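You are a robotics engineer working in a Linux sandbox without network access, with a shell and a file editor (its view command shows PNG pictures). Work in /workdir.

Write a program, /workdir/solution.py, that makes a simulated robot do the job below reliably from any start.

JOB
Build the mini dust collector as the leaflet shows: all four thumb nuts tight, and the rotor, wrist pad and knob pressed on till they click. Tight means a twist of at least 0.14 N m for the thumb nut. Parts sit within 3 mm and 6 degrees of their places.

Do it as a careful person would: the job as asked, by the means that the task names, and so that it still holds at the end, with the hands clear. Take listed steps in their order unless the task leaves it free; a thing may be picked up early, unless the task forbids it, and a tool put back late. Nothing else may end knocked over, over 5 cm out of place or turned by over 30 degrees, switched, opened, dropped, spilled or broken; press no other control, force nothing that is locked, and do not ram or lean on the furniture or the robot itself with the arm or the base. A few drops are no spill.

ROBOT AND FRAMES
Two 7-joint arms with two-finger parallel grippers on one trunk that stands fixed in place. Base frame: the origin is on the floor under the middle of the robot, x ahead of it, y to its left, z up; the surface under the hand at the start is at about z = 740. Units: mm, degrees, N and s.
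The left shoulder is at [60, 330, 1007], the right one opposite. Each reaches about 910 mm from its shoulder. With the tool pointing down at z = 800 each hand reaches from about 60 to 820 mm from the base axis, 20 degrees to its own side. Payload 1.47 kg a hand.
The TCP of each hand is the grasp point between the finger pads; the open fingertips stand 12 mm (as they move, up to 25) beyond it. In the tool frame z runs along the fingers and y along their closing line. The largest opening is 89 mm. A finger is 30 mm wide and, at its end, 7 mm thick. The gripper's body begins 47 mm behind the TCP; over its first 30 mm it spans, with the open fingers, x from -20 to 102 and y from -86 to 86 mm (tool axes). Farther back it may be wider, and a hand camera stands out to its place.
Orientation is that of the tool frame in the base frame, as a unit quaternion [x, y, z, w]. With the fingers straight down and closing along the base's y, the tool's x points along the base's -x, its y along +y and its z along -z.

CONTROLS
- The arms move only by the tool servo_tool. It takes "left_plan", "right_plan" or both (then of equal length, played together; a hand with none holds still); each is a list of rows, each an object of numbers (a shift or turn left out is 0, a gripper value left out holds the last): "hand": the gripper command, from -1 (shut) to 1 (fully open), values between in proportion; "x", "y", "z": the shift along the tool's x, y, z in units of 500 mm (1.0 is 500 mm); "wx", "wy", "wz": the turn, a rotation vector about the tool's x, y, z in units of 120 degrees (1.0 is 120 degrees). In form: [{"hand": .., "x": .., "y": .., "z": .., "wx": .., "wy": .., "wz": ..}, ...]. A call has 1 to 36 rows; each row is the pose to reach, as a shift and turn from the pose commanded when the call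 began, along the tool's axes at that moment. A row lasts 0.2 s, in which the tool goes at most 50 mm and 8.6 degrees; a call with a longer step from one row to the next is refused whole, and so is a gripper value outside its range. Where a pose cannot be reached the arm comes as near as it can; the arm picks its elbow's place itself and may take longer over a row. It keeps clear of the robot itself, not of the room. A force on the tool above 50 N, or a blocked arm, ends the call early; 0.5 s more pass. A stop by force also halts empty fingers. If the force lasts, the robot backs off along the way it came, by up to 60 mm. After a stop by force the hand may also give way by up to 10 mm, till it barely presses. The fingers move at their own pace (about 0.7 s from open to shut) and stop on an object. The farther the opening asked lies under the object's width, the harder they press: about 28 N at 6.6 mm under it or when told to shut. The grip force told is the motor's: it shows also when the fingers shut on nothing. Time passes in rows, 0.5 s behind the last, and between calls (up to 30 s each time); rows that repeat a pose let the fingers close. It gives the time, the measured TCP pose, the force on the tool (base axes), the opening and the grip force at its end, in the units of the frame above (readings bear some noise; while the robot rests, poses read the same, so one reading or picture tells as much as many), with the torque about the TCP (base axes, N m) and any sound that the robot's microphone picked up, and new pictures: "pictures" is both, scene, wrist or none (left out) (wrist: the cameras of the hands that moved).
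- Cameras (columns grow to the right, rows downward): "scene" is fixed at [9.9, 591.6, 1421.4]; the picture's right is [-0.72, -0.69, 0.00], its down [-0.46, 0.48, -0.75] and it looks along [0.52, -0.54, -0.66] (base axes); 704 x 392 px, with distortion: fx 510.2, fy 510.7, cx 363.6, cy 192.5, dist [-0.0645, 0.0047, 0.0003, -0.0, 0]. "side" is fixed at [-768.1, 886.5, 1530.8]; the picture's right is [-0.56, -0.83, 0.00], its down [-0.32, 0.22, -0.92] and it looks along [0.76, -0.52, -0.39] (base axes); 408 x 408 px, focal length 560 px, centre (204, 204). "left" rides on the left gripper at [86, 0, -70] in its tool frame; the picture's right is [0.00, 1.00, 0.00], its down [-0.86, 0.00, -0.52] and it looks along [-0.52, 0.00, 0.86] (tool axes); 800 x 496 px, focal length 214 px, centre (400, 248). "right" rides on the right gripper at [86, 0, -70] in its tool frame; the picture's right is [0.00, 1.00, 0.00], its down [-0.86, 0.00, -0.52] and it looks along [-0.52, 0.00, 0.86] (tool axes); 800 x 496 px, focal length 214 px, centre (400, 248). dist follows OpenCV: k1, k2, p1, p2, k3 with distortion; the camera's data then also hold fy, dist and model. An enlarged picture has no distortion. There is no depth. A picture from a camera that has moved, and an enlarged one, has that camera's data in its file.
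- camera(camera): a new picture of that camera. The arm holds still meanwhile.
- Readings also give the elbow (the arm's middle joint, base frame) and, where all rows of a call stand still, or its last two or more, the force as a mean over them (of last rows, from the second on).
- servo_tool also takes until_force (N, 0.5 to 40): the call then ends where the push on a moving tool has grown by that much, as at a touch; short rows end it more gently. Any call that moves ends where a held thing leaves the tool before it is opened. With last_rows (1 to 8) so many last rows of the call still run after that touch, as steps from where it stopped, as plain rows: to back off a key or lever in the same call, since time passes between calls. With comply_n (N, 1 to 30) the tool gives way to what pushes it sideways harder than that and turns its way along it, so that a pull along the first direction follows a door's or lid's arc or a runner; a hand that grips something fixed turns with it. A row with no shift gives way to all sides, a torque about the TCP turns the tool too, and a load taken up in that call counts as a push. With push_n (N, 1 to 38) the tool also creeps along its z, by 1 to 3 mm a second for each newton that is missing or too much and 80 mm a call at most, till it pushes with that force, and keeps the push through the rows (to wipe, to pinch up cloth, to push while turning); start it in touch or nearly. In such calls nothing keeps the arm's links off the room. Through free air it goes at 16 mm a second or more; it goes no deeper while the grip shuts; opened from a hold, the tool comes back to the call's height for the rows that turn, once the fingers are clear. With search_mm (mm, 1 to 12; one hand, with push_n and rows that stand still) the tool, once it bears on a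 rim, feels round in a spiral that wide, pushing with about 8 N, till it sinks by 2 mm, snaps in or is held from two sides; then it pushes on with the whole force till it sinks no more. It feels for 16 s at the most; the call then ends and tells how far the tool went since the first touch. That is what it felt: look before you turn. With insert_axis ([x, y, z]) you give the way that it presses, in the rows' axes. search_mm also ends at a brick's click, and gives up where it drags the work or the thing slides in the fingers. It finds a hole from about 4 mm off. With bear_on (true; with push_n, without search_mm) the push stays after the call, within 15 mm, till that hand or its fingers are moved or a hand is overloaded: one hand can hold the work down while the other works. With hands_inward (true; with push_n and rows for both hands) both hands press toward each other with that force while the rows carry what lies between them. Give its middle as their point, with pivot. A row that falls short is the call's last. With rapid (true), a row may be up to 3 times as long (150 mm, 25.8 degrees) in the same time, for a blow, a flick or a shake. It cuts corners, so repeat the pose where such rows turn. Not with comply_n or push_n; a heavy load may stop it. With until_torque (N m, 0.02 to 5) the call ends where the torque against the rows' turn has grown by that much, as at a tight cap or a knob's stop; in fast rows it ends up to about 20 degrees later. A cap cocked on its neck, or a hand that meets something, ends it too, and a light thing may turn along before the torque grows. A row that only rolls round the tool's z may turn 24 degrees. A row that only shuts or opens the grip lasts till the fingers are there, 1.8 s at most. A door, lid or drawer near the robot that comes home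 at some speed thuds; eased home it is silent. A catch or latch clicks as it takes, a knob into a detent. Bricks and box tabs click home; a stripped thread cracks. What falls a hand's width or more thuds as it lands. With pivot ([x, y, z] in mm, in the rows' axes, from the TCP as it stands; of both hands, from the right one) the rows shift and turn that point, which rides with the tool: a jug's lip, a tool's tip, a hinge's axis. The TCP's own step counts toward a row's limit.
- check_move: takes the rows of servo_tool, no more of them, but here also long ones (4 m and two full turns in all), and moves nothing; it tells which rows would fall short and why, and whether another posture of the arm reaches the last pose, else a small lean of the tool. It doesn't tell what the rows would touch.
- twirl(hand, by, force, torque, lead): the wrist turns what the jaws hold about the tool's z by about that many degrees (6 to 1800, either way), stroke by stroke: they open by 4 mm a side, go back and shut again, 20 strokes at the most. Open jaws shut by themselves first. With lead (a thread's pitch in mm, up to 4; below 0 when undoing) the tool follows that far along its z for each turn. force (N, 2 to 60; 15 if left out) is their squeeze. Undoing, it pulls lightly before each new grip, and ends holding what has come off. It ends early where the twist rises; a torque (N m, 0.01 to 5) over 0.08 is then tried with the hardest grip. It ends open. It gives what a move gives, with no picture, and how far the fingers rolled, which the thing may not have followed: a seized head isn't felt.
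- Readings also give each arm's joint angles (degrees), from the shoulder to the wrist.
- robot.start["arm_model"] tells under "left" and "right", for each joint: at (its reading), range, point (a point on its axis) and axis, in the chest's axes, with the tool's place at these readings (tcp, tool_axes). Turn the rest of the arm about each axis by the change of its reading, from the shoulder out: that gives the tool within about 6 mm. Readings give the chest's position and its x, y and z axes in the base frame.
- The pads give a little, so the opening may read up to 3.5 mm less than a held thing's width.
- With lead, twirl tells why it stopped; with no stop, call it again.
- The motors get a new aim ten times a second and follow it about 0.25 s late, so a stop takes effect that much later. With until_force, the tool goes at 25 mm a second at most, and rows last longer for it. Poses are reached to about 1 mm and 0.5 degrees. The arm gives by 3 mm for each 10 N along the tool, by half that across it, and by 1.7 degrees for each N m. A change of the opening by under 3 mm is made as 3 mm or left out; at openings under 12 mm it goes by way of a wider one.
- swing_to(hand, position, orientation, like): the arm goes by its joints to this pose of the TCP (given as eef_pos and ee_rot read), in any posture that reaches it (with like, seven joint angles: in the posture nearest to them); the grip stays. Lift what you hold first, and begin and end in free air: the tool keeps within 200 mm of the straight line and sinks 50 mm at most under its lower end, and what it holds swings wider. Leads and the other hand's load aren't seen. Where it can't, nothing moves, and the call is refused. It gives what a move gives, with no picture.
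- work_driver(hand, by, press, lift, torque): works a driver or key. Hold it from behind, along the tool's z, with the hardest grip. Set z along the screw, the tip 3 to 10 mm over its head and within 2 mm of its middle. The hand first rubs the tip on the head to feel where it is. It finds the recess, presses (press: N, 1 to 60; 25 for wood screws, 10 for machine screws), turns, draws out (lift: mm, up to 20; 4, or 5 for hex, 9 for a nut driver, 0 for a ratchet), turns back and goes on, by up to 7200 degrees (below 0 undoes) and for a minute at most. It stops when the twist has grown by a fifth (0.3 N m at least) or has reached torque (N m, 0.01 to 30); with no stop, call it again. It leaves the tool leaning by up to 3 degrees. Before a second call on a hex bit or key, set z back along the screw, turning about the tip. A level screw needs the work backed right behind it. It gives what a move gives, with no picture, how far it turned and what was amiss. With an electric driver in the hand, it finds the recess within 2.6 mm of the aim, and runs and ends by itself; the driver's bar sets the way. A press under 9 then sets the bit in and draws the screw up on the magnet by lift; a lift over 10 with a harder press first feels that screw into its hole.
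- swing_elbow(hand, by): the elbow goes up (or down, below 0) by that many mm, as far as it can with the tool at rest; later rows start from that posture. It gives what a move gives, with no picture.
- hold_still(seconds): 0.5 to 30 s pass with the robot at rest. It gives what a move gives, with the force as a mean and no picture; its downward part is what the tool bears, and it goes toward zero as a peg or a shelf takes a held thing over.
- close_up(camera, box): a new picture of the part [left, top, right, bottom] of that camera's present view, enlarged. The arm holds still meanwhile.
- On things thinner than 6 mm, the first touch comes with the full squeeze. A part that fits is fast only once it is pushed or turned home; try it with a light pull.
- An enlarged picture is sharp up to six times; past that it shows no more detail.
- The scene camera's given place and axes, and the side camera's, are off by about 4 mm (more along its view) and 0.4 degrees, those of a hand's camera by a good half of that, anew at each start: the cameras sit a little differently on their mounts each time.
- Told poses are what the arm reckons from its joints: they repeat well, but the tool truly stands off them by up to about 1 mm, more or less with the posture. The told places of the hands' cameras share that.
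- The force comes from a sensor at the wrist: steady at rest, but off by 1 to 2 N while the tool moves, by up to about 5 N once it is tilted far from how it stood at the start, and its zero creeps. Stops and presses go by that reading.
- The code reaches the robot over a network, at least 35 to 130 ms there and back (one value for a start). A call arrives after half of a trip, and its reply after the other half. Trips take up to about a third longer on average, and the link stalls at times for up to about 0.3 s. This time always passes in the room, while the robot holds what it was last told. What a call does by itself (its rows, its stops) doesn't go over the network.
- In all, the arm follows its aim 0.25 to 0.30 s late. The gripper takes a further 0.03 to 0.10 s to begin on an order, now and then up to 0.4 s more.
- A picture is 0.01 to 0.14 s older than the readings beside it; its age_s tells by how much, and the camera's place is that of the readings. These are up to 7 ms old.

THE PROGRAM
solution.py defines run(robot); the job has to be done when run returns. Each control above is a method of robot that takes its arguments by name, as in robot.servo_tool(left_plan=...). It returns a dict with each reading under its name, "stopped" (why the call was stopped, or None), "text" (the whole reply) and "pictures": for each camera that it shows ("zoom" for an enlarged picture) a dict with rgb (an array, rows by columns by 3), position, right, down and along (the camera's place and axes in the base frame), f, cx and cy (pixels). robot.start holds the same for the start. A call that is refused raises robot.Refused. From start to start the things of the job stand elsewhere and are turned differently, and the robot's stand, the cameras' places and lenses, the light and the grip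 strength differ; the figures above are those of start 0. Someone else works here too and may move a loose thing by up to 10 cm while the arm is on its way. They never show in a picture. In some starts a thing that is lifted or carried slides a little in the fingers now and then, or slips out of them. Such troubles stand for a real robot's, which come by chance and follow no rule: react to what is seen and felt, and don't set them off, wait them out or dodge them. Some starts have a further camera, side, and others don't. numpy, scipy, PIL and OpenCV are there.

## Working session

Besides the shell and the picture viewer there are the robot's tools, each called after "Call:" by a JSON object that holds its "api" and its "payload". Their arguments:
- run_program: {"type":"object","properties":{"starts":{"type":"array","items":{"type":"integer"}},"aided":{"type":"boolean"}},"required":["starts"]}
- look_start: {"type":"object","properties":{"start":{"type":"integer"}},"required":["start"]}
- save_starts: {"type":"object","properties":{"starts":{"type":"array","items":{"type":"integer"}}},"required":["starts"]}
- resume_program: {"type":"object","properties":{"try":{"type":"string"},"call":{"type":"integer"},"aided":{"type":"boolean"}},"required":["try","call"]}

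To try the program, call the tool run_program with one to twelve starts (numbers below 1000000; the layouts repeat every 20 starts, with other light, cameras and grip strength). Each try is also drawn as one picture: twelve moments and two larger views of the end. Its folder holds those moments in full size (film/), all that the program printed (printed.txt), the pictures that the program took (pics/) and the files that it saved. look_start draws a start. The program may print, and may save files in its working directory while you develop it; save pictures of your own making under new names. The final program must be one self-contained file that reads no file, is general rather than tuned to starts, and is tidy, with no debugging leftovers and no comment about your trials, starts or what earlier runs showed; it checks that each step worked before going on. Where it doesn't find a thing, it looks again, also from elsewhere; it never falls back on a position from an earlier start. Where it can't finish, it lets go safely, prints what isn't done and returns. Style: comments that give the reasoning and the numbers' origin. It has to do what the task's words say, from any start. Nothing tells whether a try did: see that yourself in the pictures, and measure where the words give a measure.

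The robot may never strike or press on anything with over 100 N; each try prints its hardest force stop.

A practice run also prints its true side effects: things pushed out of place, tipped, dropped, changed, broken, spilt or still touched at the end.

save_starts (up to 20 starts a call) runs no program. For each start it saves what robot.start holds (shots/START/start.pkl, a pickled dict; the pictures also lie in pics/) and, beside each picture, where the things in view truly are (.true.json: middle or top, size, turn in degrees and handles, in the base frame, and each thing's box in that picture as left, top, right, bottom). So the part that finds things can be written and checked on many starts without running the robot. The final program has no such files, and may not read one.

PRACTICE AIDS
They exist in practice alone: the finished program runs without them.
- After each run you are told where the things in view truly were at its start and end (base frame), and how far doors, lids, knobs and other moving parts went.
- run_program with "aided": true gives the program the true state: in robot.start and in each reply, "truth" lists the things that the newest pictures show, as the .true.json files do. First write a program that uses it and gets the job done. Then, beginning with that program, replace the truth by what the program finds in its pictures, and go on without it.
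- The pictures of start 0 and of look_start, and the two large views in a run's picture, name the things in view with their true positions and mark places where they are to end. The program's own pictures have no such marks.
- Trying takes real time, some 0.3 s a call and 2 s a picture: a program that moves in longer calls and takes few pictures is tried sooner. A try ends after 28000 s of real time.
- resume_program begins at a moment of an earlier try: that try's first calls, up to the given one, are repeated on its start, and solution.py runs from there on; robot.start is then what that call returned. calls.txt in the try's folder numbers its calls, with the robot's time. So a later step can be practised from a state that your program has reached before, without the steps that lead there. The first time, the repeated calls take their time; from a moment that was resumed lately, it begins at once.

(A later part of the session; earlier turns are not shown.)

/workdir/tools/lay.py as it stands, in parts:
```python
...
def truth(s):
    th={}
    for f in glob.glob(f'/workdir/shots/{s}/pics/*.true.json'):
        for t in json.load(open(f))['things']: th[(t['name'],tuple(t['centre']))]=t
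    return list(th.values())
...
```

View /workdir/start0/pics/000_side.png

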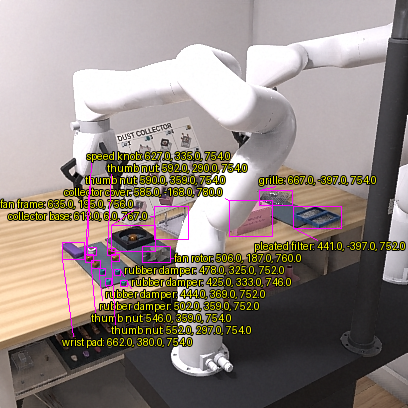

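```bash
cd /workdir; cat src/20_shapes.py src/55_find.py
```

```text
# ---------------------------------------------------------------- shapes

class Body:
    """A convex body: the hull of some points, grown by the radius of its rounded edges."""

    def __init__(self, points, rounding=0.0):
        self.points = np.asarray(points, float)
        self.rounding = rounding
        self.planes = np.unique(ConvexHull(self.points).equations.round(6), axis=0)
        self.middle = self.points.mean(0)
        self.radius = norm(self.points - self.middle, axis=1).max() + rounding

    def heights(self, points):
        """How far the points lie outside each face."""
        return points @ self.planes[:, :3].T + self.planes[:, 3] - self.rounding

    def hides(self, eye, points, margin):
        """Which lines of sight from the eye to the points pass through the grown body."""
        start = self.heights(eye) - margin
        change = self.heights(points) - margin - start
        cross = -start / np.where(np.abs(change) < 1e-9, 1e-9, change)
        falling = change <= -1e-9
        enter = np.where(falling, cross, 0).max(1)
        leave = np.where(falling, 1, cross).min(1)
        return enter < leave

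    def surface(self, spacing=6.0):
        """Points spread over the body's surface."""
        low, high = self.points.min(0) - self.rounding, self.points.max(0) + self.rounding
        points = grid(*[np.linspace(a, b, int((b - a) / spacing) + 2) for a, b in zip(low, high)])
        height = self.heights(points).max(1)
        return np.vstack([self.points, points[(height < 0.1) & (height > -0.7 * spacing)]])

    def outline(self, eye, spacing):
        """Edge samples round the body as the eye sees it."""
        along = unit(self.middle - eye)
        across = unit(np.cross(along, np.eye(3)[np.abs(along).argmin()]))
        seen = (self.points - eye) @ np.column_stack([across, np.cross(along, across), along])
        corners = self.points[ConvexHull(seen[:, :2] / seen[:, 2:]).vertices]
        edges = chain(np.vstack([corners, corners[:1]]), spacing)
        edges[:, :3] += self.rounding * unit(np.cross(edges[:, 3:], edges[:, :3] - eye))
        return edges


def chain(corners, spacing):
    """Edge samples (a point and a direction in each row) along a line of corners."""
    corners = np.asarray(corners, float)
    sides = np.diff(corners, axis=0)
    ends = np.concatenate([[0], np.cumsum(norm(sides, axis=1))])
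    count = max(3, int(ends[-1] / spacing))
    at = (np.arange(count) + 0.5) * ends[-1] / count
    side = np.searchsorted(ends, at) - 1
    way = unit(sides[side])
    return np.hstack([corners[side] + way * (at - ends[side])[:, None], way])


def circle(radius, z, x=0.0, y=0.0, count=48):
    angle = np.linspace(0, 2 * np.pi, count + 1)
    return np.column_stack([x + radius * np.cos(angle), y + radius * np.sin(angle),
                            np.full(count + 1, z)])


def ring(radius, z, x=0.0, y=0.0):
    return chain(circle(radius, z, x, y, 96), max(0.9, radius / 8))


def rectangle(xs, ys, z):
    return chain([(xs[i], ys[j], z) for i, j in ((0, 0), (1, 0), (1, 1), (0, 1), (0, 0))], 4)


def box(xs, ys, zs, rounding=0.0):
    return Body(grid(*[(min(v) + rounding, max(v) - rounding) for v in (xs, ys, zs)]), rounding)


def drum(radius, zs, x=0.0, y=0.0, rounding=0.0):
    ends = (zs[0] + rounding, zs[1] - rounding)
    return Body(np.vstack([circle(radius - rounding, z, x, y)[1:] for z in ends]), rounding)


class Shape:
    """What the cameras see of a thing and what a hand must keep clear of.

    bodies are solid and show their outline; fillers are solid only; skins show an outline
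    only; marks are edge samples that lie on the surface.
    """

    def __init__(self, bodies=(), marks=(), fillers=(), skins=()):
        self.solids = [*bodies, *fillers]
        self.outlined = [*bodies, *skins]
        self.marks = list(marks)
        every = [*self.solids, *skins]
        low = np.min([b.points.min(0) - b.rounding for b in every], axis=0)
        high = np.max([b.points.max(0) + b.rounding for b in every], axis=0)
        self.corners = grid(*zip(low, high))
        self.middle = (low + high) / 2
        self.size = high - low
        self.radius = max(norm((b.points - self.middle)[:, :2], axis=1).max() + b.rounding
                          for b in every)

    @cached_property
    def surface(self):
        return np.vstack([body.surface() for body in self.solids])

    def hides(self, eye, points, margin):
        hidden = np.zeros(len(points), bool)
        for body in self.solids:
            # The faces of a rounded body meet in corners that the body itself lacks.
            hidden |= body.hides(eye, points, margin - 0.45 * body.rounding)
        return hidden

    def edges(self, eye):
        edges = np.vstack([b.outline(eye, np.clip(b.radius / 14, 0.9, 4)) for b in self.outlined]
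                          + self.marks)
        return edges[~self.hides(eye, edges[:, :3], -0.15)]


# The parts' sizes are measured from calibrated pictures. Each part's origin is the middle of
# its foot; y runs along the box, from the power block or deck toward the fan.
BOTH = np.array([-1, 1])
FAN_Y = 22.0
HOLES = grid(41.25 * BOTH, 41.25 * BOTH)
STUDS = HOLES + [0, FAN_Y]
STUD_TOP = 54.0
MAT_HEIGHT = 6.0

PLATE = box(70 * BOTH, 92.5 * BOTH, (0, 8))
POWER_BLOCK = box(33 * BOTH, (-75.3, -42.3), (8, 22.3), 0.8)
LIPS = ([box((60 * s, 66.6 * s), 79 * BOTH, (8, 16)) for s in BOTH]
        + [box(57 * BOTH, (82.6 * s, 89.1 * s), (8, 16)) for s in BOTH])
STUD_BODIES = [Body(np.vstack([circle(r, z, x, y, 24)[1:]
                               for r, z in ((2.95, 12), (2.95, 52), (2.2, STUD_TOP))]))
               for x, y in STUDS]
COVER_WALLS = ([box((57 * s, 70 * s), 92.5 * BOTH, (0, 71)) for s in BOTH]
               + [box(70 * BOTH, ys, (0, 71)) for ys in ((-92.5, -35), (79, 92.5))])
FRAME_WALLS = [Body(apply(turn(z=angle), grid(xs, ys, (0, 20))))
               for start, xs, ys in ((0, (43.2, 49), (-49, 49)), (45, (43.2, 56), (-13, 13)))
               for angle in range(start, 360, 90)]
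FILTER_WALLS = [Body(apply(turn(z=angle), grid((52, 56), (-56, 56), (0, 13))))
                for angle in range(0, 360, 90)]
SLAT_EDGES = grid(29 * BOTH, np.arange(-46.5, 47, 3), [3], [1], [0], [0])

SHAPES = {
    "base": Shape([PLATE, POWER_BLOCK, *STUD_BODIES], [ring(7.1, 12, x, y) for x, y in STUDS],
                  LIPS),
    "damper": Shape([drum(8, (0, 12), rounding=0.7)], [ring(3.5, 0), ring(3.5, 12)]),
    "frame": Shape(marks=[ring(43.1, 20), ring(10.6, 16), *[ring(3.75, 20, x, y) for x, y in HOLES]],
                   fillers=[*FRAME_WALLS, drum(12, (0, 16), rounding=1.5)],
                   skins=[box(49 * BOTH, 49 * BOTH, (0, 20), 0.5)]),
    "nut": Shape([drum(10.92, (3.7, 16), rounding=1), drum(6.75, (0, 4.5), rounding=0.5)],
                 [ring(3.1, 0), ring(3.1, 16), ring(10.57, 16)]),
    "rotor": Shape([drum(17.08, (13, 28), rounding=1)], [ring(9, 28)], [drum(40, (0, 15))]),
    "cover": Shape(marks=[rectangle(57 * BOTH, FAN_Y + 57 * BOTH, 71)],
                   fillers=[*COVER_WALLS, box((-43, 7), (-68, -60), (71, 78)),
                            drum(3, (71, 80), 48, -64)],
                   skins=[box(70 * BOTH, 92.5 * BOTH, (0, 71))]),
    "filter": Shape(marks=[rectangle((6 * s, 52 * s), 52 * BOTH, 13) for s in BOTH],
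                    fillers=[*FILTER_WALLS, box(6 * BOTH, 56 * BOTH, (0, 13)),
                             box(56 * BOTH, 56 * BOTH, (0, 3))],
                    skins=[box(56 * BOTH, 56 * BOTH, (0, 13), 0.3)]),
    "grille": Shape([box(56 * BOTH, 56 * BOTH, (0, 3)), box(6 * BOTH, 14 * BOTH, (2, 16), 1)],
                    [rectangle((7.1 * s, 51 * s), 51 * BOTH, 3) for s in BOTH] + [SLAT_EDGES]),
    "knob": Shape([drum(12.2, (0, 16), rounding=1.5)], [ring(8.4, 16), ring(3.3, 0)]),
    "pad": Shape([box(42 * BOTH, 15 * BOTH, (0, 16.3), 3.75)]),
    # An A3 sheet that leans back by 30 degrees on a flat foot; y points to its back.
    "leaflet": Shape(fillers=[Body([(x, b, z) for x in (-210, 210) for b in (y, y + 15)
                                    for z in (0, 1 + 1.73 * b)]) for y in range(0, 150, 15)],
                     skins=[Body([(x, y, z) for x in (-211, 211)
                                  for y, z in ((-3, 0), (0, 2), (150, 260), (153, 260))])]),
}


def fingertip(gap):
    """How far the fingertips stand beyond the TCP: they swing on links 55 mm long."""
    return np.sqrt(55 ** 2 - (gap / 2 - 8.94) ** 2) - 30.4


@lru_cache(maxsize=None)
def hand_shape(gap):
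    """The gripper at an opening, in the tool frame, as measured with the hand cameras."""
    y, z = gap / 2, fingertip(gap)
    solids = [box((-24, 24.6), 58 * BOTH, (-80, -47.2))]
    lines = [[(24.67, -14, -47.08), (24.67, 14, -47.08)]]
    for s in BOTH:
        link = [(y + 4, z - 44), (y + 19, z - 44), (y + 34, z - 66), (y + 4, z - 66)]
        solids += [box(15.8 * BOTH, (s * y, s * (y + 6.9)), (z - 48, z), 1.5),
                   box(8 * BOTH, (s * (y + 7), s * (y + 13.9)), (z - 48, z - 10)),
                   Body([(x, s * a, b) for x in (-14, 14) for a, b in link]),
                   box(8 * BOTH, (s * 20, s * min(88, y + 60)), (-80, z - 64))]
        edges = [[(16.1, 6.95, -6), (16.1, 6.95, -17)], [(14.9, 2.9, -0.96), (14.9, 5.6, -0.96)],
                 [(8.1, 13.93, -16), (8.1, 13.93, -26)], [(10, 0.03, -1.12), (-10, 0.03, -1.12)],
                 [(-14.44, 0.03, -7), (-14.44, 0.03, -37)]]
        if gap < 50:
            edges.append([(8.37, 20.5, -46.96), (8.37, 26.5, -52.96)])
        lines += list((np.array(edges) + [0, y, z]) * [1, s, 1])
    return Shape(marks=[chain(line, 1) for line in lines], fillers=solids)



# What lies behind the gripper: its housing, the camera and the wrist.
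WRIST = Shape(fillers=[box(38 * BOTH, 62 * BOTH, (-150, -80)), drum(50, (-300, -150)),
                       box((30, 116), 26 * BOTH, (-125, -60))])


# ---------------------------------------------------------------- finding things

# A tint is log(red / green) and log(blue / green), zero for grey. The table's wood, whose
# tint is known, tells each picture's colour cast and exposure.
WOOD_TINT = np.array([0.14, -0.235])
# Measured for each colour: its tint, the tint's scatter, and its log brightness beside the wood.
COLOURS = {
    "paper": ((0.025, -0.04), 0.04, (-0.4, 1)), "lilac": ((0.015, 0.05), 0.03, (-0.6, 1)),
    "white": ((0, 0), 0.07, (0.1, 2)), "grey": ((0, 0.025), 0.045, (-1.1, 1)),
    "black": ((0.015, 0.07), 0.07, (-3, -0.65)), "mat": ((-0.14, 0.1), 0.045, (-1.5, 0.2)),
    "pink": ((0.29, 0.1), 0.06, (-1, 1)), "blue": ((-0.45, 0.38), 0.1, (-1, 1)),
    "teal": ((-0.8, 0.05), 0.13, (-2, 1)), "purple": ((0.28, 0.58), 0.1, (-2, 1)),
    "gold": ((0.22, -0.78), 0.09, (-2, 1)), "orange": ((0.44, -0.76), 0.1, (-2, 1)),
    "ivory": ((0.02, -0.02), 0.1, (-0.25, 2)), "copper": ((0.24, -0.175), 0.04, (-1, 0)),
    "wood": (WOOD_TINT, 0.03, (-0.25, 1)),
}


def band(xs, ys, z):
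    return grid(np.arange(xs[0], xs[1] + 1, 2), np.arange(ys[0], ys[1] + 1, 2), [z])


def spot(radius, z):
    return np.vstack([circle(r, z) for r in np.linspace(radius / 3, radius, 4)])


# How things look from above: the turns that differ, then patches that have a colour and
# patches beside the thing that lack it. The leaflet faces the robot.
LOOKS = {
    "leaflet": (range(-135, -44, 3), [("paper", band(204 * BOTH, (6, 50), 0))],
                [("paper", band(204 * BOTH, (-24, -4), 0)), ("paper", band((214, 240), (0, 16), 0)),
                 ("paper", band((-240, -214), (0, 16), 0))]),
    "cover": (range(0, 360, 6), [("pink", band(66 * BOTH, (-88, -40), 71)),
                                 ("pink", rectangle(63 * BOTH, FAN_Y + 63 * BOTH, 71))], []),
    "frame": (range(0, 90, 6), [("orange", spot(7, 16)),
                                ("black", rectangle(46 * BOTH, 46 * BOTH, 20))], []),
    "filter": (range(0, 180, 5), [("blue", band(4 * BOTH, 54 * BOTH, 13)),
                                  ("blue", rectangle(54 * BOTH, 54 * BOTH, 13))], []),
    "pad": (range(0, 180, 6), [("purple", band(40 * BOTH, 14 * BOTH, 12))],
            [("purple", rectangle(48 * BOTH, 21 * BOTH, 12))]),
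    "base": (range(0, 180, 5), [("lilac", band(68 * BOTH, 90 * BOTH, 8))],
             [("lilac", rectangle(77 * BOTH, 100 * BOTH, 8))]),
    "grille": (range(0, 90, 6), [("grey", band(54 * BOTH, 54 * BOTH, 3))],
               [("grey", rectangle(62 * BOTH, 62 * BOTH, 3))]),
    "rotor": ([0], [("white", spot(36, 14)), ("white", spot(14, 28))], [("white", circle(48, 14))]),
    "nut": ([0], [("gold", spot(9, 9))], [("gold", circle(20, 9))]),
    "damper": ([0], [("teal", spot(7, 6))], [("teal", circle(15, 6))]),
    "knob": ([0], [("ivory", circle(10, 16)), ("copper", spot(5, 16))], [("ivory", circle(22, 16))]),
}
# The turn after which a part looks the same; 0 for the round ones.
SYMMETRY = {"leaflet": 360, "cover": 360, "frame": 90, "filter": 180, "pad": 180, "base": 360,
            "grille": 180, "rotor": 0, "nut": 0, "damper": 0, "knob": 0}
SMALL = ("damper", "nut", "knob")


def doubtful_yaws(kind):
    """Turns to try. The colours of the base and the grille don't tell which way these face."""
    doubt = {"base": (0, 180), "grille": (0, 90)}.get(kind, (0,))
    return np.add.outer(doubt, steps(6, 3)).ravel() if SYMMETRY[kind] else (0,)


class Survey:
    """Wide pictures from several places, laid over each other on a map with cells of 2 mm."""

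    def __init__(self, views):
        self.views = views
        self.tints = [self.tints_of(view) for view in views]

    @staticmethod
    def tints_of(view):
        logs = np.log(cv2.GaussianBlur(np.float32(view.rgb), (0, 0), 0.7) + 4)
        tints = logs @ np.float32([[1, -1, 0], [0, -1, 1], [1 / 3] * 3]).T
        table = grid(np.arange(430, 760, 10), view.pose[1, 3] + steps(380, 10), [TABLE])
        seen = sample(tints, view.project(table))[view.shows(table)]
        wood = seen[(seen[:, 0] > 0) & (seen[:, 1] < -0.12)]
        if len(wood) < 20:
            return tints - np.float32([0, 0, np.median(tints[..., 2])])
        return tints - np.float32(np.median(wood, axis=0) - [*WOOD_TINT, 0])

    def likeness(self, colour, height, known):
        """How much the pictures agree that each cell, at a height, has a colour."""
        tint, scatter, (dark, light) = COLOURS[colour]
        tint = np.float32(tint)
        total = weights = 0
        for view, tints in zip(self.views, self.tints):
            # Gleam and blur make a colour paler.
            strength = np.clip(tints[..., :2] @ tint / max(tint @ tint, 1e-6), 0.65, 1.3)
            off = ((tints[..., :2] - strength[..., None] * tint) ** 2).sum(2) / scatter ** 2
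            off += ((tints[..., 2] - np.clip(tints[..., 2], dark, light)) / 0.3) ** 2
            like = np.exp(-off) * view.uncovered([(thing.shape, thing.pose) for thing in known])
            weight = view.mapped(view.uncovered(view.blockers[:1]), height) * view.nearness
            total, weights = total + weight * view.mapped(like, height), weights + weight
        return total / (weights + 0.1)

    def guesses(self, kind, known, floor, count):
        """The likeliest poses of a kind of thing that stands on a floor, with their merits."""
        yaws, having, lacking = LOOKS[kind]
        # Many things have grey on them; a strong colour is found only on its kind and the leaflet.
        if norm(COLOURS[having[0][0]][0]) > 0.1:
            known = [thing for thing in known if thing.kind in (kind, "leaflet")]
        layers = {(colour, points[0, 2]) for colour, points in having + lacking}
        maps = {(colour, z): self.likeness(colour, floor + z, known) for colour, z in layers}

        def share(colour, points, yaw):
            cells = np.round(apply(turn(z=yaw), points[:, :3])[:, :2] / 2).astype(int)
            half = np.abs(cells).max()
            kernel = np.zeros((2 * half + 1,) * 2, np.float32)
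            np.add.at(kernel, tuple((cells + half).T), 1 / len(cells))
            return cv2.filter2D(maps[colour, points[0, 2]], -1, kernel, borderType=cv2.BORDER_CONSTANT)

        merits, best_yaws = 0, 0
        for yaw in yaws:
            # Only the first colour is a must: the others may be lost in a gleam.
            merit = np.prod([share(*having[0], yaw)]
                            + [0.25 + 0.75 * share(*patch, yaw) for patch in having[1:]]
                            + [1 - share(*patch, yaw) for patch in lacking], axis=0)
            merits, best_yaws = np.maximum(merit, merits), np.where(merit > merits, yaw, best_yaws)
        found = []
        for _ in range(count):
            cell = np.unravel_index(merits.argmax(), merits.shape)
            place = MAP_CORNER + 2 * np.array(cell)
            found.append((float(merits[cell]), shift(*place, floor) @ turn(z=best_yaws[cell])))
            cv2.circle(merits, (int(cell[1]), int(cell[0])), 15 if kind in SMALL else 40, 0, -1)
        return [(merit, pose) for merit, pose in found if merit > 0.04]

    def views_of(self, shape, pose, known):
        """The three pictures that show most of a thing."""
        middle = apply(pose, shape.middle)
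        for view in self.views:
            view.mind(known, middle, shape.radius)
        return sorted(self.views, key=lambda v: -len(v.edges(shape, pose)[0]) * v.scale(middle))[:3]

    def find(self, kind, known, count, floors, false_finds):
        """The likeliest things of a kind beside the known ones."""
        shape, found = SHAPES[kind], []
        wrong = [thing.middle for thing in false_finds if thing.kind == kind]
        guesses = [(merit * 0.4 ** sum(norm((pose[:3, 3] - place)[:2]) < 15 for place in wrong), pose)
                   for floor in floors for merit, pose in self.guesses(kind, known, floor, count + 2)]
        guesses.sort(key=lambda guess: -guess[0])
        reach = 4 if kind in SMALL else 12
        for rank, (merit, pose) in enumerate(guesses[:count + 3]):
            if rank >= count and merit < 0.4 * guesses[count - 1][0]:
                break
            views = self.views_of(shape, pose, known)
            moves = grid(steps(reach, 2), steps(reach, 2), steps(3, 3))
            score, pose = search_pose(shape, pose, views, moves, 3, doubtful_yaws(kind))
            if kind not in SMALL:
                pose, _ = fit_pose(shape, pose, views, [5, 5, 2, 1, 1, 3], 5)
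            found.append((merit * score, Thing(kind, pose)))
        things = []
        for _, thing in sorted(found, key=lambda entry: -entry[0]):
            if all(norm(thing.middle - other.middle) > 10 for other in things):
                things.append(thing)
        return things[:count]

    def patches(self, colour, height, least):
        """The map's points in each patch of a colour that is larger than some area."""
        shown = np.uint8(cv2.blur(self.likeness(colour, height, []), (3, 3)) > 0.5)
        opened = cv2.morphologyEx(shown, cv2.MORPH_OPEN, disc(np.sqrt(least) / 20))
        count, labels, stats, _ = cv2.connectedComponentsWithStats(opened)
        return [MAP_CORNER + 2 * np.argwhere(labels == label) for label in range(1, count)
                if 4 * stats[label, cv2.CC_STAT_AREA] > least]

    def map_ground(self, scene):
        mats, bare = np.zeros((2, *MAP_SIZE), np.uint8)
        for points in self.patches("mat", TABLE + MAT_HEIGHT, 1200):
            paint(mats, points, 1)
        for points in self.patches("wood", TABLE, 40000):
            bare[tuple((points - MAP_CORNER).T)] = 1
        # Blur takes the colour off a mat's outer 3 mm.
        scene.mats |= cv2.dilate(mats, np.ones((7, 7)))
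        scene.bare |= cv2.dilate(bare, np.ones((2, 2)))


def leanings(kind, pose):
    """The ways that a loose part may lie: flat, tipped over a mat's edge, or fallen over."""
    shape = SHAPES[kind]
    turns = [np.eye(4)]
    if kind in SMALL:
        for tilt, count in ((18, 8), (36, 12), (90, 20), (180, 1)):
            turns += [turn(z=360 * k / count) @ turn(y=tilt) for k in range(count)]
    else:
        tips = {"pad": steps(18, 9)}.get(kind, [0])
        turns = [turn(z=yaw) @ turn(x=tip) for yaw in doubtful_yaws(kind) for tip in tips]
    middle = shift(*apply(pose, shape.middle)) @ turn(z=yaw_of(pose))
    return [middle @ each @ shift(*-shape.middle) for each in turns]


def locate(kind, pose, views):
    """A loose part's pose from close pictures, within 12 mm of a guess, and the share borne out."""
    shape = SHAPES[kind]
    slack = [3, 3, 3, 15, 15, 15] if kind in SMALL else [3, 3, 3, 6, 6, 4]
    near = grid(*[steps(4, 2)] * 3)
    best = (pose, 0.0)
    for reach in (0, 12):
        _, pose = search_pose(shape, pose, views, grid(*[steps(reach, 3)] * 3), 3)
        tries = sorted((search_pose(shape, guess, views, near, 2) for guess in leanings(kind, pose)),
                       key=lambda found: -found[0])
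        for _, guess in tries[:3]:
            rough, _ = fit_pose(shape, guess, views, slack, 2 if kind in SMALL else 5)
            best = max(best, fit_pose(shape, rough, views, slack, 1), key=lambda fit: fit[1])
        if best[1] > 0.65:
            break
    # Most parts lie flat, so that is believed unless a tilt fits clearly better.
    flat = shift(*apply(best[0], shape.middle)) @ turn(z=yaw_of(best[0])) @ shift(*-shape.middle)
    flat = fit_pose(shape, flat, views, [2, 2, 2, 0.01, 0.01, 2])
    return flat if flat[1] > best[1] - 0.04 else best
```

```bash
cd /workdir/tools; echo $PYTHONPATH; python3 -c "
from lay import truth
for s in range(20):
    T=truth(s)
    print(s,[(t['name'][:5],[round(v) for v in t['centre'][:2]],round(t['yaw'])) for t in T if 'leaf' in t['name']], 'lying',[(t['name'][-6:],[round(v) for v in t['centre']],t['tilt']) for t in T if t['tilt'] and 'leaf' not in t['name']])
print(set(t['name'] for t in T))
"; cd ..; grep -n '!! ' runs/014_start2{17,07,08,03}/log.txt | cut -c1-170
```

```text
0 [] lying []
1 [] lying [('damper', [388, 397, 749], 39)]
2 [] lying [('damper', [550, 246, 749], 34), ('filter', [491, -569, 752], 4), ('grille', [690, -568, 753], 4)]
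3 [] lying [('damper', [432, 248, 747], 90), ('st pad', [690, 219, 754], 7), ('d knob', [574, 251, 751], 17)]
4 [] lying [('damper', [495, 302, 749], 26)]
5 [] lying [('damper', [457, 347, 749], 28)]
6 [] lying [('damper', [567, 124, 749], 33)]
7 [] lying [('damper', [438, 171, 749], 27), ('d knob', [403, 298, 752], 20)]
8 [] lying [('damper', [428, 299, 747], 90), ('damper', [425, 216, 747], 90), ('filter', [446, -513, 752], 5), ('grille', [606, -515, 754], 4), ('mb nut', [522, 171, 749], 8), ('st pad', [663, 296, 753], 19)]
9 [] lying [('damper', [479, 350, 749], 29), ('st pad', [697, 335, 753], 18)]
10 [] lying []
11 [] lying [('damper', [315, 317, 747], 90), ('damper', [378, 350, 749], 30), ('filter', [348, -461, 752], 4), ('grille', [580, -462, 754], 4)]
12 [] lying [('damper', [547, 310, 747], 90), ('damper', [446, 179, 747], 90), ('filter', [438, -441, 752], 5)]
13 [] lying [('filter', [533, -402, 752], 5), ('st pad', [713, 394, 754], 10)]
14 [] lying [('damper', [406, 354, 747], 90), ('mb nut', [500, 356, 751], 90)]
15 [] lying []
16 [] lying [('filter', [488, -567, 752], 6), ('grille', [743, -564, 754], 5)]
17 [] lying [('damper', [593, 217, 747], 90), ('filter', [559, -461, 752], 5), ('st pad', [777, 342, 754], 8), ('d knob', [720, 347, 752], 21)]
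18 [] lying [('damper', [430, 268, 747], 90)]
19 [] lying [('damper', [359, 256, 747], 90), ('damper', [320, 180, 747], 90), ('damper', [328, 147, 749], 31), ('damper', [475, 123, 749], 27)]
{'fan rotor', 'thumb nut', 'grille', 'speed knob', 'collector base', 'pleated filter', 'wrist pad', 'fan frame', 'rubber damper', 'collector cover'}
runs/014_start217/log.txt:977:!! TROUBLE set_in the left arm was stopped: stopped in row 20 (left hand): the held thing left the tool; the commanded pose is now the measu
runs/014_start217/log.txt:1004:!! TROUBLE fit there is no way to pick it up
runs/014_start217/log.txt:1034:!! TROUBLE fit there is no way to pick it up
runs/014_start217/log.txt:1060:!! TROUBLE fit there is no way to pick it up
runs/014_start217/log.txt:1086:!! TROUBLE scan no knob is where one was seen
runs/014_start217/log.txt:1116:!! TROUBLE fit there is no way to pick it up
runs/014_start207/log.txt:238:!! TROUBLE fit there is no way to pick it up
runs/014_start207/log.txt:272:!! TROUBLE fit there is no way to pick it up
runs/014_start207/log.txt:432:!! TROUBLE scan no nut is where one was seen
runs/014_start207/log.txt:1046:!! TROUBLE set_in the right arm was stopped: stopped in row 7 (right hand): the held thing left the tool; the commanded pose is now the mea
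runs/014_start207/log.txt:1274:!! TROUBLE set_in the left arm was stopped: stopped in row 9 (left hand): the held thing left the tool; the commanded pose is now the measu
runs/014_start208/log.txt:112:!! TROUBLE set_in the left arm was stopped: stopped in row 9 (left hand): the held thing left the tool; the commanded pose is now the measur
runs/014_start208/log.txt:287:!! TROUBLE take_hold the fingers did not close on the damper
runs/014_start208/log.txt:392:!! TROUBLE take_hold the fingers did not close on the damper
runs/014_start208/log.txt:785:!! TROUBLE set_in the left arm was stopped: stopped in row 14 (left hand): the held thing left the tool; the commanded pose is now the measu
runs/014_start208/log.txt:1182:!! TROUBLE set_in the right arm was stopped: stopped in row 11 (right hand): the held thing left the tool; the commanded pose is now the me
runs/014_start208/log.txt:1358:!! TROUBLE set_in it did not go into its place
runs/014_start208/log.txt:1408:!! TROUBLE set_in the right arm was stopped: stopped in row 5 (right hand): the held thing left the tool; the commanded pose is now the mea
runs/014_start203/log.txt:185:!! TROUBLE set_in the left arm was stopped: stopped in row 1 (left hand): the held thing left the tool; the commanded pose is now the measur
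runs/014_start203/log.txt:241:!! TROUBLE put_down the left arm was stopped: it fell short
runs/014_start203/log.txt:283:!! TROUBLE scan no damper is where one was seen
runs/014_start203/log.txt:323:!! TROUBLE scan no damper is where one was seen
runs/014_start203/log.txt:1077:!! TROUBLE take_hold the cover is no longer where it was
```

```bash
cd /workdir; sed -n 960,1036p runs/014_start217/log.txt | grep -v "close_up\|camera \| g89 " | sed -E 's/ T \[[^]]*\]//' | cut -c1-190; ls runs/014_start217 runs/014_start217/film
```

```text
   fit cover [573.03 -20.27 748.64] y-92.2 t0.0 d [-0.46 -0.02  0.2 ] [-0. -0.  0.] s0.99 n562 R[  0.   -0.  -92.2]
   fit cover [573.03 -20.27 748.63] y-92.2 t0.0 d [ 0.  0. -0.] [-0. -0.  0.] s0.99 n562 R[  0.   -0.  -92.2]
>> take_hold knob left cost2.1 p0 o0 open36 [720.56 354.23 769.65] y87.5 t158.7 cpu81
#616 1134.4s l n15 g36 p [720.5, 354.7, 855.5] y87.6 t21.5 q-105 F [-1.1, 0.5, -0.4] gap 36.0 0.1
#617 1137.8s l n13 until_force=4 p [721.4, 353.8, 795.0] y87.6 t21.3 q-108 F [-0.8, 0.7, 0.1] gap 36.0 0.1
   fit knob [720.08 344.45 744.05] y88.0 t21.5 d [-0.1   0.23  0.02] [-0.2 -0.3  0.4] s0.98 n143 R[-16.7  16.9  86.8]
#619 1139.2s l n3 p [720.7, 354.1, 795.1] y88.0 t21.6 q-108 F [-0.7, 1.0, -0.3] gap 36.0 0.0
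#620 1140.4s l n3 p [720.2, 354.4, 795.1] y88.0 t21.6 q-108 F [-0.8, 0.9, 0.6] gap 36.0 0.1
#621 1143.0s l n10 until_force=3 p [719.9, 354.6, 769.6] y88.0 t21.6 q-109 F [-1.2, 1.3, -0.4] gap 36.0 0.1
#622 1144.2s l n2 g0 p [720.0, 354.4, 770.3] y88.0 t21.2 q-109 F [-0.5, 0.3, 0.9] gap 24.1 28.1
>> set_in left knob  cpu81
#623 1148.8s l n20 p [572.5, 63.7, 862.0] y119.0 t6.4 q-37 F [-1.0, 0.6, -0.1] gap 0.0 22.5 STOP row 20 (left hand): the held thing left the tool
!! TROUBLE set_in the left arm was stopped: stopped in row 20 (left hand): the held thing left the tool; the commanded pose is now the measured one
>> free_hands cpu81
>> take_stock  cpu81
#631 1164.3s l n14 p [329.2, 450.3, 1002.5] y-35.9 t0.2 q140 F [-1.0, 0.7, 0.0] gap 88.9 0.0
   find pad [779. 342. 751.]
   find knob [608. 172. 754.]
>> fit knob   cpu87
>> scan knob cpu87
#638 1179.2s r n11 p [330.0, -450.5, 1002.2] y36.0 t0.3 q106 F [0.0, 0.6, 0.5] gap 88.9 0.1
   locate knob [605.61 172.09 762.17] y4.5 t177.6 moved 16.3 s0.89 R[   6.9 -178.1    2.6]
!! TROUBLE fit there is no way to pick it up
>> free_hands cpu88
>> take_stock  cpu88
#650 1201.5s l n20 p [399.1, 281.0, 1012.2] y-121.7 t0.2 q66 F [-0.7, 0.1, -0.3] gap 88.9 0.1
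#651 1204.5s l n12 p [330.5, 450.3, 1002.3] y-35.7 t0.2 q122 F [-1.0, 0.3, 0.3] gap 88.9 0.0
   find pad [779. 342. 751.]
   find knob [608. 174. 751.]
>> fit knob   cpu94
>> scan knob cpu94
#659 1227.8s r n20 p [400.3, -324.5, 1012.3] y121.8 t0.2 q50 F [-0.1, 0.8, 0.6] gap 88.9 0.0
#660 1230.8s r n12 p [330.3, -450.2, 1002.0] y36.1 t0.5 q107 F [-0.1, 0.7, 0.9] gap 88.9 0.0
   locate knob [605.75 172.25 762.07] y14.7 t176.6 moved 19.3 s0.91 R[  22.5 -175.8    3.3]
!! TROUBLE fit there is no way to pick it up
>> free_hands cpu95
>> take_stock  cpu95
runs/014_start217:
calls.pkl
calls.txt
film
film.png
log.txt
pics
printed.txt
solution.py

runs/014_start217/film:
00_0s.png
01_39s.png
02_101s.png
03_146s.png
04_213s.png
05_301s.png
06_467s.png
07_653s.png
08_852s.png
09_998s.png
10_1169s.png
11_1358s.png
```

```bash
cd /workdir; cat > tools/ln.sh <<'E'
#!/bin/bash
# ln.sh START FROMLINE TOLINE [width] : compact log between line numbers, without travel and survey calls
d=$(ls -d /workdir/runs/*_start$1 | tail -1)
sed -n $2,$3p $d/log.txt | grep -v "close_up\|camera \| g89 \| n3 p \|^>> meas\|fit base\|fit cover\|>> scan_work\|>> free_h" | sed -E 's/ T \[[^]]*\]//; s/until_force=/uf/; s/, /,/g; s/ +/ /g; s/\((left|right) hand\): //; s/ [0-9.]+s ([lr]) / \1 /' | cut -c1-${4:-160}
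E
chmod +x tools/ln.sh; grep -n "locate damper\|find damper\|>> fit damper\|!! \|take_hold" runs/014_start207/log.txt | head -32 | cut -c1-160; echo; tools/ln.sh 208 272 288;  tools/ln.sh 208 378 393
```

```text
42:   find damper [540. 172. 746.] [450. 284. 752.] [438. 170. 746.] [434. 242. 752.]
54:>> take_hold base right cost2.2 p0 o0 open81 [ 491.65 -110.27  770.81] y-178.9 t180.0 cpu24
87:>> fit damper 1   cpu26
93:   locate damper [541.32 172.2  739.9 ] y14.8 t0.0 moved 1.3 s0.97 R[-0.   0.  14.8]
100:   locate damper [450.43 284.57 745.73] y-5.7 t0.0 moved 0.8 s0.97 R[ 0.  -0.  -5.7]
101:   locate damper [435.49 243.53 745.89] y6.8 t0.0 moved 2.1 s1.00 R[-0.  -0.   6.8]
107:   locate damper [439.47 173.93 743.2 ] y-103.1 t27.3 moved 5.3 s0.98 R[  26.4   16.6 -100.2]
108:>> take_hold damper left cost1.0 p0 o0 open30 [450.43 284.57 772.32] y-165.6 t180.0 cpu33
144:>> fit damper 2   cpu35
145:>> take_hold damper left cost1.0 p0 o0 open30 [435.49 243.53 772.48] y116.2 t180.0 cpu38
182:>> fit damper 3   cpu39
183:>> take_hold damper left cost4.1 p15 o5 open28 [441.11 170.43 770.53] y57.5 t166.7 cpu41
222:>> fit damper 4   cpu43
223:>> take_hold nut left cost1.2 p0 o0 open34 [540.6  211.59 774.61] y156.0 t180.0 cpu44
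238:!! TROUBLE fit there is no way to pick it up
262:   find damper [542. 172. 746.]
264:>> fit damper 4   cpu59
271:   locate damper [541.21 171.84 739.46] y9.8 t0.0 moved 1.0 s0.98 R[-0.  -0.   9.8]
272:!! TROUBLE fit there is no way to pick it up
298:   find damper [542. 172. 746.]
300:>> fit damper 4   cpu74
308:   locate damper [540.99 172.1  739.99] y4.2 t0.0 moved 1.0 s0.96 R[ 0.  -0.   4.2]
309:>> take_hold damper left cost5.6 p-15 o11 open23 [540.76 167.07 769.7 ] y-92.7 t165.0 cpu76
326:   locate damper [650.27 149.98 739.56] y120.0 t0.0 moved 1.0 s1.00 R[ -0.  -0. 120.]
334:>> take_hold damper left cost1.0 p0 o0 open30 [650.27 149.98 766.15] y-169.3 t180.0 cpu78
379:>> take_hold frame left cost0.8 p0 o0 open39 [597.23  44.   775.51] y142.6 t180.0 cpu80
432:!! TROUBLE scan no nut is where one was seen
478:>> take_hold nut left cost0.7 p0 o0 open36 [496.58 211.12 774.19] y-105.1 t180.0 cpu102
592:>> take_hold nut left cost0.7 p0 o0 open36 [429.5  209.8  774.38] y128.4 t180.0 cpu106
700:>> take_hold nut left cost0.7 p0 o0 open36 [496.58 259.29 774.16] y-146.0 t180.0 cpu109
812:>> take_hold nut left cost0.7 p0 o0 open36 [540.7  259.26 774.1 ] y-175.5 t180.0 cpu113
920:>> take_hold rotor left cost1.1 p0 o0 open48 [433.47  65.56 785.97] y178.9 t180.0 cpu117

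 fit damper [581.17 -41.8 751.03] y-38.0 t0.0 d [-0.25 -0.52 0.48] [ 0. -0. -0.] s0.88 n154 R[ 0. -0. -38.]
<< inspect -0.517
>> fit damper 3 cpu59
>> take_hold damper right cost6.0 p-30 o-11 open28 [412.62 216.65 767.34] y179.2 t121.6 cpu60
#167 r n20 g28 p [413.0,216.7,856.6] y179.3 t52.7 q117 F [-1.1,0.1,2.0] gap 27.6 0.0
#168 r n2 g28 p [412.2,216.4,855.7] y179.5 t58.0 q124 F [-1.4,0.1,2.1] gap 28.0 0.1
#169 r n14 uf4 p [412.2,216.7,786.4] y179.2 t58.6 q131 F [-1.1,0.2,2.1] gap 28.0 0.1
 fit damper [430.12 216.37 746.92] y179.6 t89.0 d [-0.28 -0.08 -0.15] [-0. -0.5 0.3] s1.00 n98 R[-125.9 0.5 128.2]
#171 r n8 uf3 p [412.3,216.1,768.0] y179.3 t58.9 q133 F [-1.1,0.2,2.1] gap 27.6 0.0
#172 r n2 g13 p [412.3,216.0,768.0] y179.2 t58.9 q133 F [-1.1,0.1,2.2] gap 12.8 0.0
!! TROUBLE take_hold the fingers did not close on the damper
>> take_hold damper right cost5.9 p-30 o-11 open30 [381.58 216.53 766.64] y177.9 t119.3 cpu80
#225 r n20 g30 p [382.5,216.5,854.9] y177.8 t0.4 q80 F [-0.1,-0.2,0.8] gap 30.4 0.0
#226 r n11 g30 p [381.5,216.7,856.6] y178.1 t60.7 q130 F [-1.4,0.1,2.4] gap 30.4 0.0
#227 r n15 uf4 p [381.8,216.9,786.2] y178.1 t60.6 q137 F [-1.2,0.3,2.3] gap 30.4 0.1
 fit damper [399.46 216.65 747.05] y178.6 t90.3 d [ 0.32 -0.28 0.05] [0. 0.4 0.7] s0.98 n98 R[-126.9 1.5 126.3]
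#232 r n8 uf3 p [381.0,217.4,767.5] y178.6 t60.2 q138 F [-1.3,0.3,2.4] gap 30.4 0.0
#233 r n2 g13 p [380.7,217.5,767.5] y178.5 t60.4 q138 F [-1.5,0.1,2.3] gap 15.2 0.2
!! TROUBLE take_hold the fingers did not close on the damper
```

```bash
cd /workdir; sed -n 168,175p runs/014_start208/calls.txt | cut -c1-200; cat src/ex4.py; cat src/30_vision.py
```

```text
168 338.2 s servo_tool
169 341.6 s servo_tool
170 341.7 s close_up
171 344.0 s servo_tool
172 345.2 s servo_tool
173 350.7 s servo_tool
174 353.4 s servo_tool
175 353.5 s camera
def truth_scene(truth):
    sc=Scene()
    for k,n in NAME.items():
        for t in truth:
            if t['name']==n: sc.things.append(Thing(k,shift(*t['centre'])@turn(z=t['yaw'])@shift(*-SHAPES[k].middle)))
    return sc
def explore(robot):
    sc=truth_scene(robot.start['truth']); L=Link(robot); a=Arm(L,'left'); b=Arm(L,'right')
    c=sc.of_kind('base')[0].middle
    for y in(-60,60): sc.things.append(Thing('leaflet',shift(c[0]+110,c[1]+y,740)@turn(z=-90)))
    def park(m):
        p=(330,m.sign*450,1000); return down(p,m.outward(p)-m.sign*60)
    for m in(a,b): travel(sc,m,park(m)); say('cal',m.calibrate())
    for m in(a,b):
        for x,y in((540,450),(540,250),(520,50)):
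            p=(x,m.sign*y-60,1030); travel(sc,m,down(p,-m.sign*90),WIDEST); say('SURVEY'); m.look()
        ts=[t for t in sc.things if t.kind!='leaflet' and (t.kind in('base','cover','filter','grille'))==(m is b)]
        while ts:
            t=min(ts,key=lambda t:norm(t.middle-m.aim[:3,3])); ts.remove(t); r=max(65,t.shape.radius+20)
            cost,ps=viewpoints(sc,m,t.middle,r)
            for p in ps: travel(sc,m,p); say('SCAN',t.kind,*t.middle,round(cost,2)); m.look(t.middle,r)
        travel(sc,m,park(m))

# ---------------------------------------------------------------- pictures and edge fitting

# A hand camera's told place and axes (right, down, along) in the tool frame.
TOLD_MOUNT = shift(85.65, 0, -70.7) @ turn(y=-31.2) @ turn(z=90)
PICTURE_SIZE = np.array([800, 496])
FOCAL_LENGTH = 213.7


def sample(image, pixels):
    flat = pixels.reshape(-1, pixels.shape[-2], 2).astype(np.float32)
    values = cv2.remap(image, flat, None, cv2.INTER_LINEAR, borderMode=cv2.BORDER_REPLICATE)
    return values.reshape(pixels.shape[:-1] + image.shape[2:])


class View:
    """A hand camera's picture, with the tool's pose and what may hide things in it."""

    def __init__(self, picture, tcp, mount, gap):
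        axes = np.column_stack([picture[k] for k in ("right", "down", "along")])
        self.tool = shift(*tcp)
        self.tool[:3, :3] = Rotation.from_matrix(axes).as_matrix() @ TOLD_MOUNT[:3, :3].T
        self.pose = self.tool @ mount
        self.gap = gap
        self.focal = picture["f"]
        self.centre = np.array([picture["cx"], picture["cy"]]) - 0.5
        self.rgb = np.asarray(picture["rgb"])
        self.blockers = [(hand_shape(round(gap)), self.tool)]
        self.blurred = {}

    def tones(self, blur):
        """Brightness and two colour differences, which count double: shadows change them less."""
        if blur not in self.blurred:
            mix = np.float32([[0.3, 0.5, 0.2], [2, -2, 0], [1, 1, -2]])
            self.blurred[blur] = cv2.GaussianBlur(np.float32(self.rgb) @ mix.T, (0, 0), blur)
        return self.blurred[blur]

    def project(self, points):
        seen = apply(inv(self.pose), points)
        return self.centre + self.focal * seen[..., :2] / np.maximum(seen[..., 2:], 1)

    def rays(self, pixels):
        flat = (np.asarray(pixels) - self.centre) / self.focal
        return np.concatenate([flat, np.ones_like(flat[..., :1])], -1) @ self.pose[:3, :3].T

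    def scale(self, point):
        """Pixels per mm at a point."""
        return self.focal / max(apply(inv(self.pose), point)[2], 30)

    def mind(self, things, point, radius):
        """Note which of the things may hide something within a radius of a point."""
        sight = unit(point - self.pose[:3, 3])
        self.blockers[1:] = [(thing.shape, thing.pose) for thing in things
                             if norm(np.cross(thing.middle - point, sight))
                             < radius + norm(thing.shape.size) / 2]

    def uncovered(self, placed_shapes):
        """1 for the pixels that none of the shapes cover, else 0."""
        mask = np.ones(self.rgb.shape[:2], np.float32)
        for shape, pose in placed_shapes:
            for body in (*shape.solids, *shape.outlined):
                pixels = np.clip(self.project(apply(pose, body.points)), -9999, 9999)
                cv2.fillConvexPoly(mask, cv2.convexHull(np.int32(pixels.round())), 0)
        return cv2.erode(mask, np.ones((7, 7)))

    def mapped(self, image, height):
        """An image as it falls on a level plane, in every second cell of the map."""
        lens = np.array([[self.focal, 0, self.centre[0]], [0, self.focal, self.centre[1]], [0, 0, 1]])
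        plane = np.array([[0, 2, MAP_CORNER[0]], [2, 0, MAP_CORNER[1]], [0, 0, height], [0, 0, 1]])
        return cv2.warpPerspective(np.float32(image), lens @ inv(self.pose)[:3] @ plane,
                                   tuple(MAP_SIZE[::-1] // 2), flags=cv2.INTER_LINEAR | cv2.WARP_INVERSE_MAP)

    @cached_property
    def nearness(self):
        """A weight for these cells: 1 straight under the camera, less where it looks aslant."""
        x, y = (MAP_CORNER[i] + np.arange(0, MAP_SIZE[i], 2) - self.pose[i, 3] for i in (0, 1))
        return np.float32(1 + np.add.outer(x * x, y * y) / (self.pose[2, 3] - TABLE) ** 2) ** -1.5

    def shows(self, points):
        pixels = self.project(points)
        shown = ((pixels > 4) & (pixels < np.array(self.rgb.shape[1::-1]) - 5)).all(1)
        for shape, pose in self.blockers:
            back = inv(pose)
            shown &= ~shape.hides(apply(back, self.pose[:3, 3]), apply(back, points), 0.3)
        return shown

    def edges(self, shape, pose):
        """The visible edge points of a shape, and the edges' normals in the picture."""
        edges = shape.edges(apply(inv(pose), self.pose[:3, 3]))
        edges = edges[self.shows(apply(pose, edges[:, :3]))]
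        points = apply(pose, edges[:, :3])
        way = self.project(points + 0.01 * edges[:, 3:] @ pose[:3, :3].T) - self.project(points)
        return points, unit(way)[:, ::-1] * [1, -1]

    def nearest_edges(self, pixels, normals, reach):
        """How far along each normal the picture has its edge (NaN where it has none)."""
        offsets = steps(reach + 1.5, 0.5)
        line = pixels[:, None] + normals[:, None] * offsets[:, None]
        aside = normals[:, None, ::-1] * [1, -1]
        profile = sum(sample(self.tones(0.9), line + k * aside) for k in (-2, 0, 2)) / 3
        slope = norm(profile[:, 2:] - profile[:, :-2], axis=2)
        before, here, after = slope[:, :-2], slope[:, 1:-1], slope[:, 2:]
        offsets = offsets[2:-2]
        # Grain alone makes slopes of up to about 2.5 grey levels a pixel.
        merit = (here >= before) * (here > after) * (here > 2.5) * np.sqrt(here)
        merit = merit * np.exp(-(offsets / reach) ** 2)
        best = np.arange(len(pixels)), merit.argmax(1)
        bend = np.minimum(before[best] - 2 * here[best] + after[best], -1e-6)
        found = offsets[best[1]] + 0.25 * (before[best] - after[best]) / bend
        return np.where(merit[best] > 0, found, np.nan)


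def edge_scores(shape, pose, views, moves, step):
    """How well the shape's edges meet the pictures' edges after each of the shifts."""
    total, count = np.zeros(len(moves)), 0
    for view in views:
        points, normals = view.edges(shape, pose)
        if len(points) < 5:
            continue
        thin = slice(None, None, 1 + len(points) // 150)
        points, normals = points[thin], normals[thin]
        blur = float(np.clip(np.round(0.45 * step * view.scale(points.mean(0))), 1, 6))
        pixels = view.project(points + moves[:, None])
        tones = view.tones(blur)
        across, along = (norm(sample(tones, pixels + blur * way) - sample(tones, pixels - blur * way),
                              axis=2) for way in (normals, normals[:, ::-1] * [1, -1]))
        # Saturating, so that many true edges outweigh a few strong wrong ones.
        total += (across / (across + 2 * along + 12)).sum(1)
        count += len(points)
    return total / max(count, 1)


def search_pose(shape, pose, views, moves, step, yaws=(0,)):
    """The best of the given shifts and turns about the vertical, and its score."""
    best = (-1.0, pose)
    for yaw in yaws:
        turned = about(apply(pose, shape.middle), turn(z=yaw)) @ pose
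        scores = edge_scores(shape, turned, views, moves, step)
        if scores.max() > best[0]:
            best = (scores.max(), shift(*moves[scores.argmax()]) @ turned)
    return best


def fit_pose(shape, pose, views, slack, reach=2.0, axes=np.eye(4)):
    """Draw a shape's edges onto the pictures' edges, from within reach (mm) of them.

    slack tells how far the pose may be off: three shifts and three turns along the axes.
    Returns the pose and the share of its edge samples that the pictures bear out.
    """
    start, middle = pose, apply(pose, shape.middle)
    ways = np.kron(np.eye(2), axes[:3, :3])
    stiffness = ways / np.asarray(slack, float) ** 2 @ ways.T
    change, share = np.zeros(6), 0.0
    for part in (1, 0.7, 0.45, 0.3, 0.2, 0.1):
        slopes, misses, widths = [], [], []
        for view in views:
            points, normals = view.edges(shape, pose)
            if len(points) < 5:
                continue
            pixels = view.project(points)
            width = max(2.5, part * reach * view.scale(points.mean(0)))
            by_shift = np.column_stack([((view.project(points + 0.01 * axis) - pixels)
                                         * normals).sum(1) / 0.01 for axis in np.eye(3)])
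            by_turn = np.radians(np.cross(points - middle - change[:3], by_shift))
            slopes.append(np.hstack([by_shift, by_turn]))
            misses.append(view.nearest_edges(pixels, normals, width))
            widths.append(np.full(len(points), width))
        if not slopes:
            return start, 0.0
        miss = np.concatenate(misses)
        found = np.isfinite(miss)
        slope, miss, width = np.vstack(slopes)[found], miss[found], np.concatenate(widths)[found]
        step = np.zeros(6)
        for narrowing in (1, 0.6, 0.4, 0.3):
            weight = 1 / (1 + ((miss - slope @ step) / (narrowing * width)) ** 2) ** 2
            # Neighbouring samples err alike, so each counts as good to only 2 pixels.
            weighted = slope.T * weight / 2 ** 2
            step = np.linalg.solve(weighted @ slope + stiffness, weighted @ miss - stiffness @ change)
        change += step
        pose = about(middle, shift(*change[:3]) @ turn(*change[3:])) @ start
        # The told camera places scatter by about 0.2 mm.
        allowed = 0.6 + 0.25 * norm(slope[:, :3], axis=1)
        share = (np.abs(miss - slope @ step) < allowed).sum() / len(found)
    return pose, share


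class FingerView(View):
    """A picture of the hand's own fingers, in the tool frame."""

    def __init__(self, picture, gap):
        super().__init__(picture, (0, 0, 0), TOLD_MOUNT, gap)
        self.pose = TOLD_MOUNT
        self.marks = np.vstack(hand_shape(gap).marks)

    def edges(self, shape, pose):
        points = apply(pose, self.marks[:, :3])
        way = self.project(points + 0.01 * self.marks[:, 3:]) - self.project(points)
        return points, unit(way)[:, ::-1] * [1, -1]


def mount_from_fingers(views):
    """Where the camera truly sits on the hand; it is some mm off its told place."""
    shape = hand_shape(0)
    _, pose = search_pose(shape, np.eye(4), views, grid(steps(10, 1), steps(6, 1), steps(12, 1)), 1)
    pose, share = fit_pose(shape, pose, views, [3, 3, 3, 0.25, 0.25, 0.25], 1.5)
    return inv(pose) @ TOLD_MOUNT, share
```

Call:
{"api": "resume_program", "payload": {"try": "014_start208", "call": 171}}

```text
start 208: the program ran to its end; ended at 348 s after 7 calls; force stops 0; side effects: none; picture: runs/015_start208/film.png
truly, at the start (base frame, mm): collector base middle [633.0, -85.0, 767.0], turned -98.0 degrees; rubber damper middle [428.0, 299.0, 747.0], turned -142.0 degrees; rubber damper middle [425.0, 216.0, 747.0], turned -90.0 degrees; rubber damper middle [470.0, 228.0, 752.0], turned 149.0 degrees; rubber damper middle [481.0, 185.0, 752.0], turned -104.0 degrees; fan frame middle [642.0, 94.0, 756.0], turned 121.0 degrees; collector cover middle [577.0, -267.0, 780.0], turned -86.0 degrees; pleated filter middle [446.0, -512.0, 752.0], turned -9.0 degrees; grille middle [606.0, -514.0, 754.0], turned -56.0 degrees; thumb nut middle [546.0, 259.0, 754.0], turned -90.0 degrees; thumb nut middle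 [522.0, 172.0, 749.0], turned 0.0 degrees; thumb nut middle [590.0, 259.0, 754.0], turned -90.0 degrees; thumb nut middle [590.0, 211.0, 754.0], turned -90.0 degrees; fan rotor middle [493.0, 80.0, 760.0], turned -90.0 degrees; wrist pad middle [663.0, 296.0, 753.0], turned 179.0 degrees; speed knob middle [634.0, 191.0, 754.0], turned -22.0 degrees
truly, at the end (base frame, mm): collector base middle [513.0, -74.0, 767.0], turned -98.0 degrees; rubber damper middle [581.0, -42.0, 758.0], turned 120.0 degrees; rubber damper middle [394.0, 217.0, 747.0], turned -91.0 degrees; rubber damper middle [500.0, -30.0, 758.0], turned -148.0 degrees; rubber damper middle [471.0, 133.0, 753.0], turned 159.0 degrees; fan frame middle [642.0, 94.0, 756.0], turned 121.0 degrees; collector cover middle [577.0, -267.0, 780.0], turned -86.0 degrees; pleated filter middle [446.0, -512.0, 752.0], turned -9.0 degrees; grille middle [606.0, -514.0, 754.0], turned -56.0 degrees; thumb nut middle [546.0, 259.0, 754.0], turned -90.0 degrees; thumb nut middle [522.0, 172.0, 749.0], turned 0.0 degrees; thumb nut middle [590.0, 259.0, 754.0], turned -90.0 degrees; thumb nut middle [590.0, 211.0, 754.0], turned -90.0 degrees; fan rotor middle [493.0, 80.0, 760.0], turned -90.0 degrees; wrist pad middle [663.0, 296.0, 753.0], turned 179.0 degrees; speed knob middle [634.0, 191.0, 754.0], turned -22.0 degrees
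```

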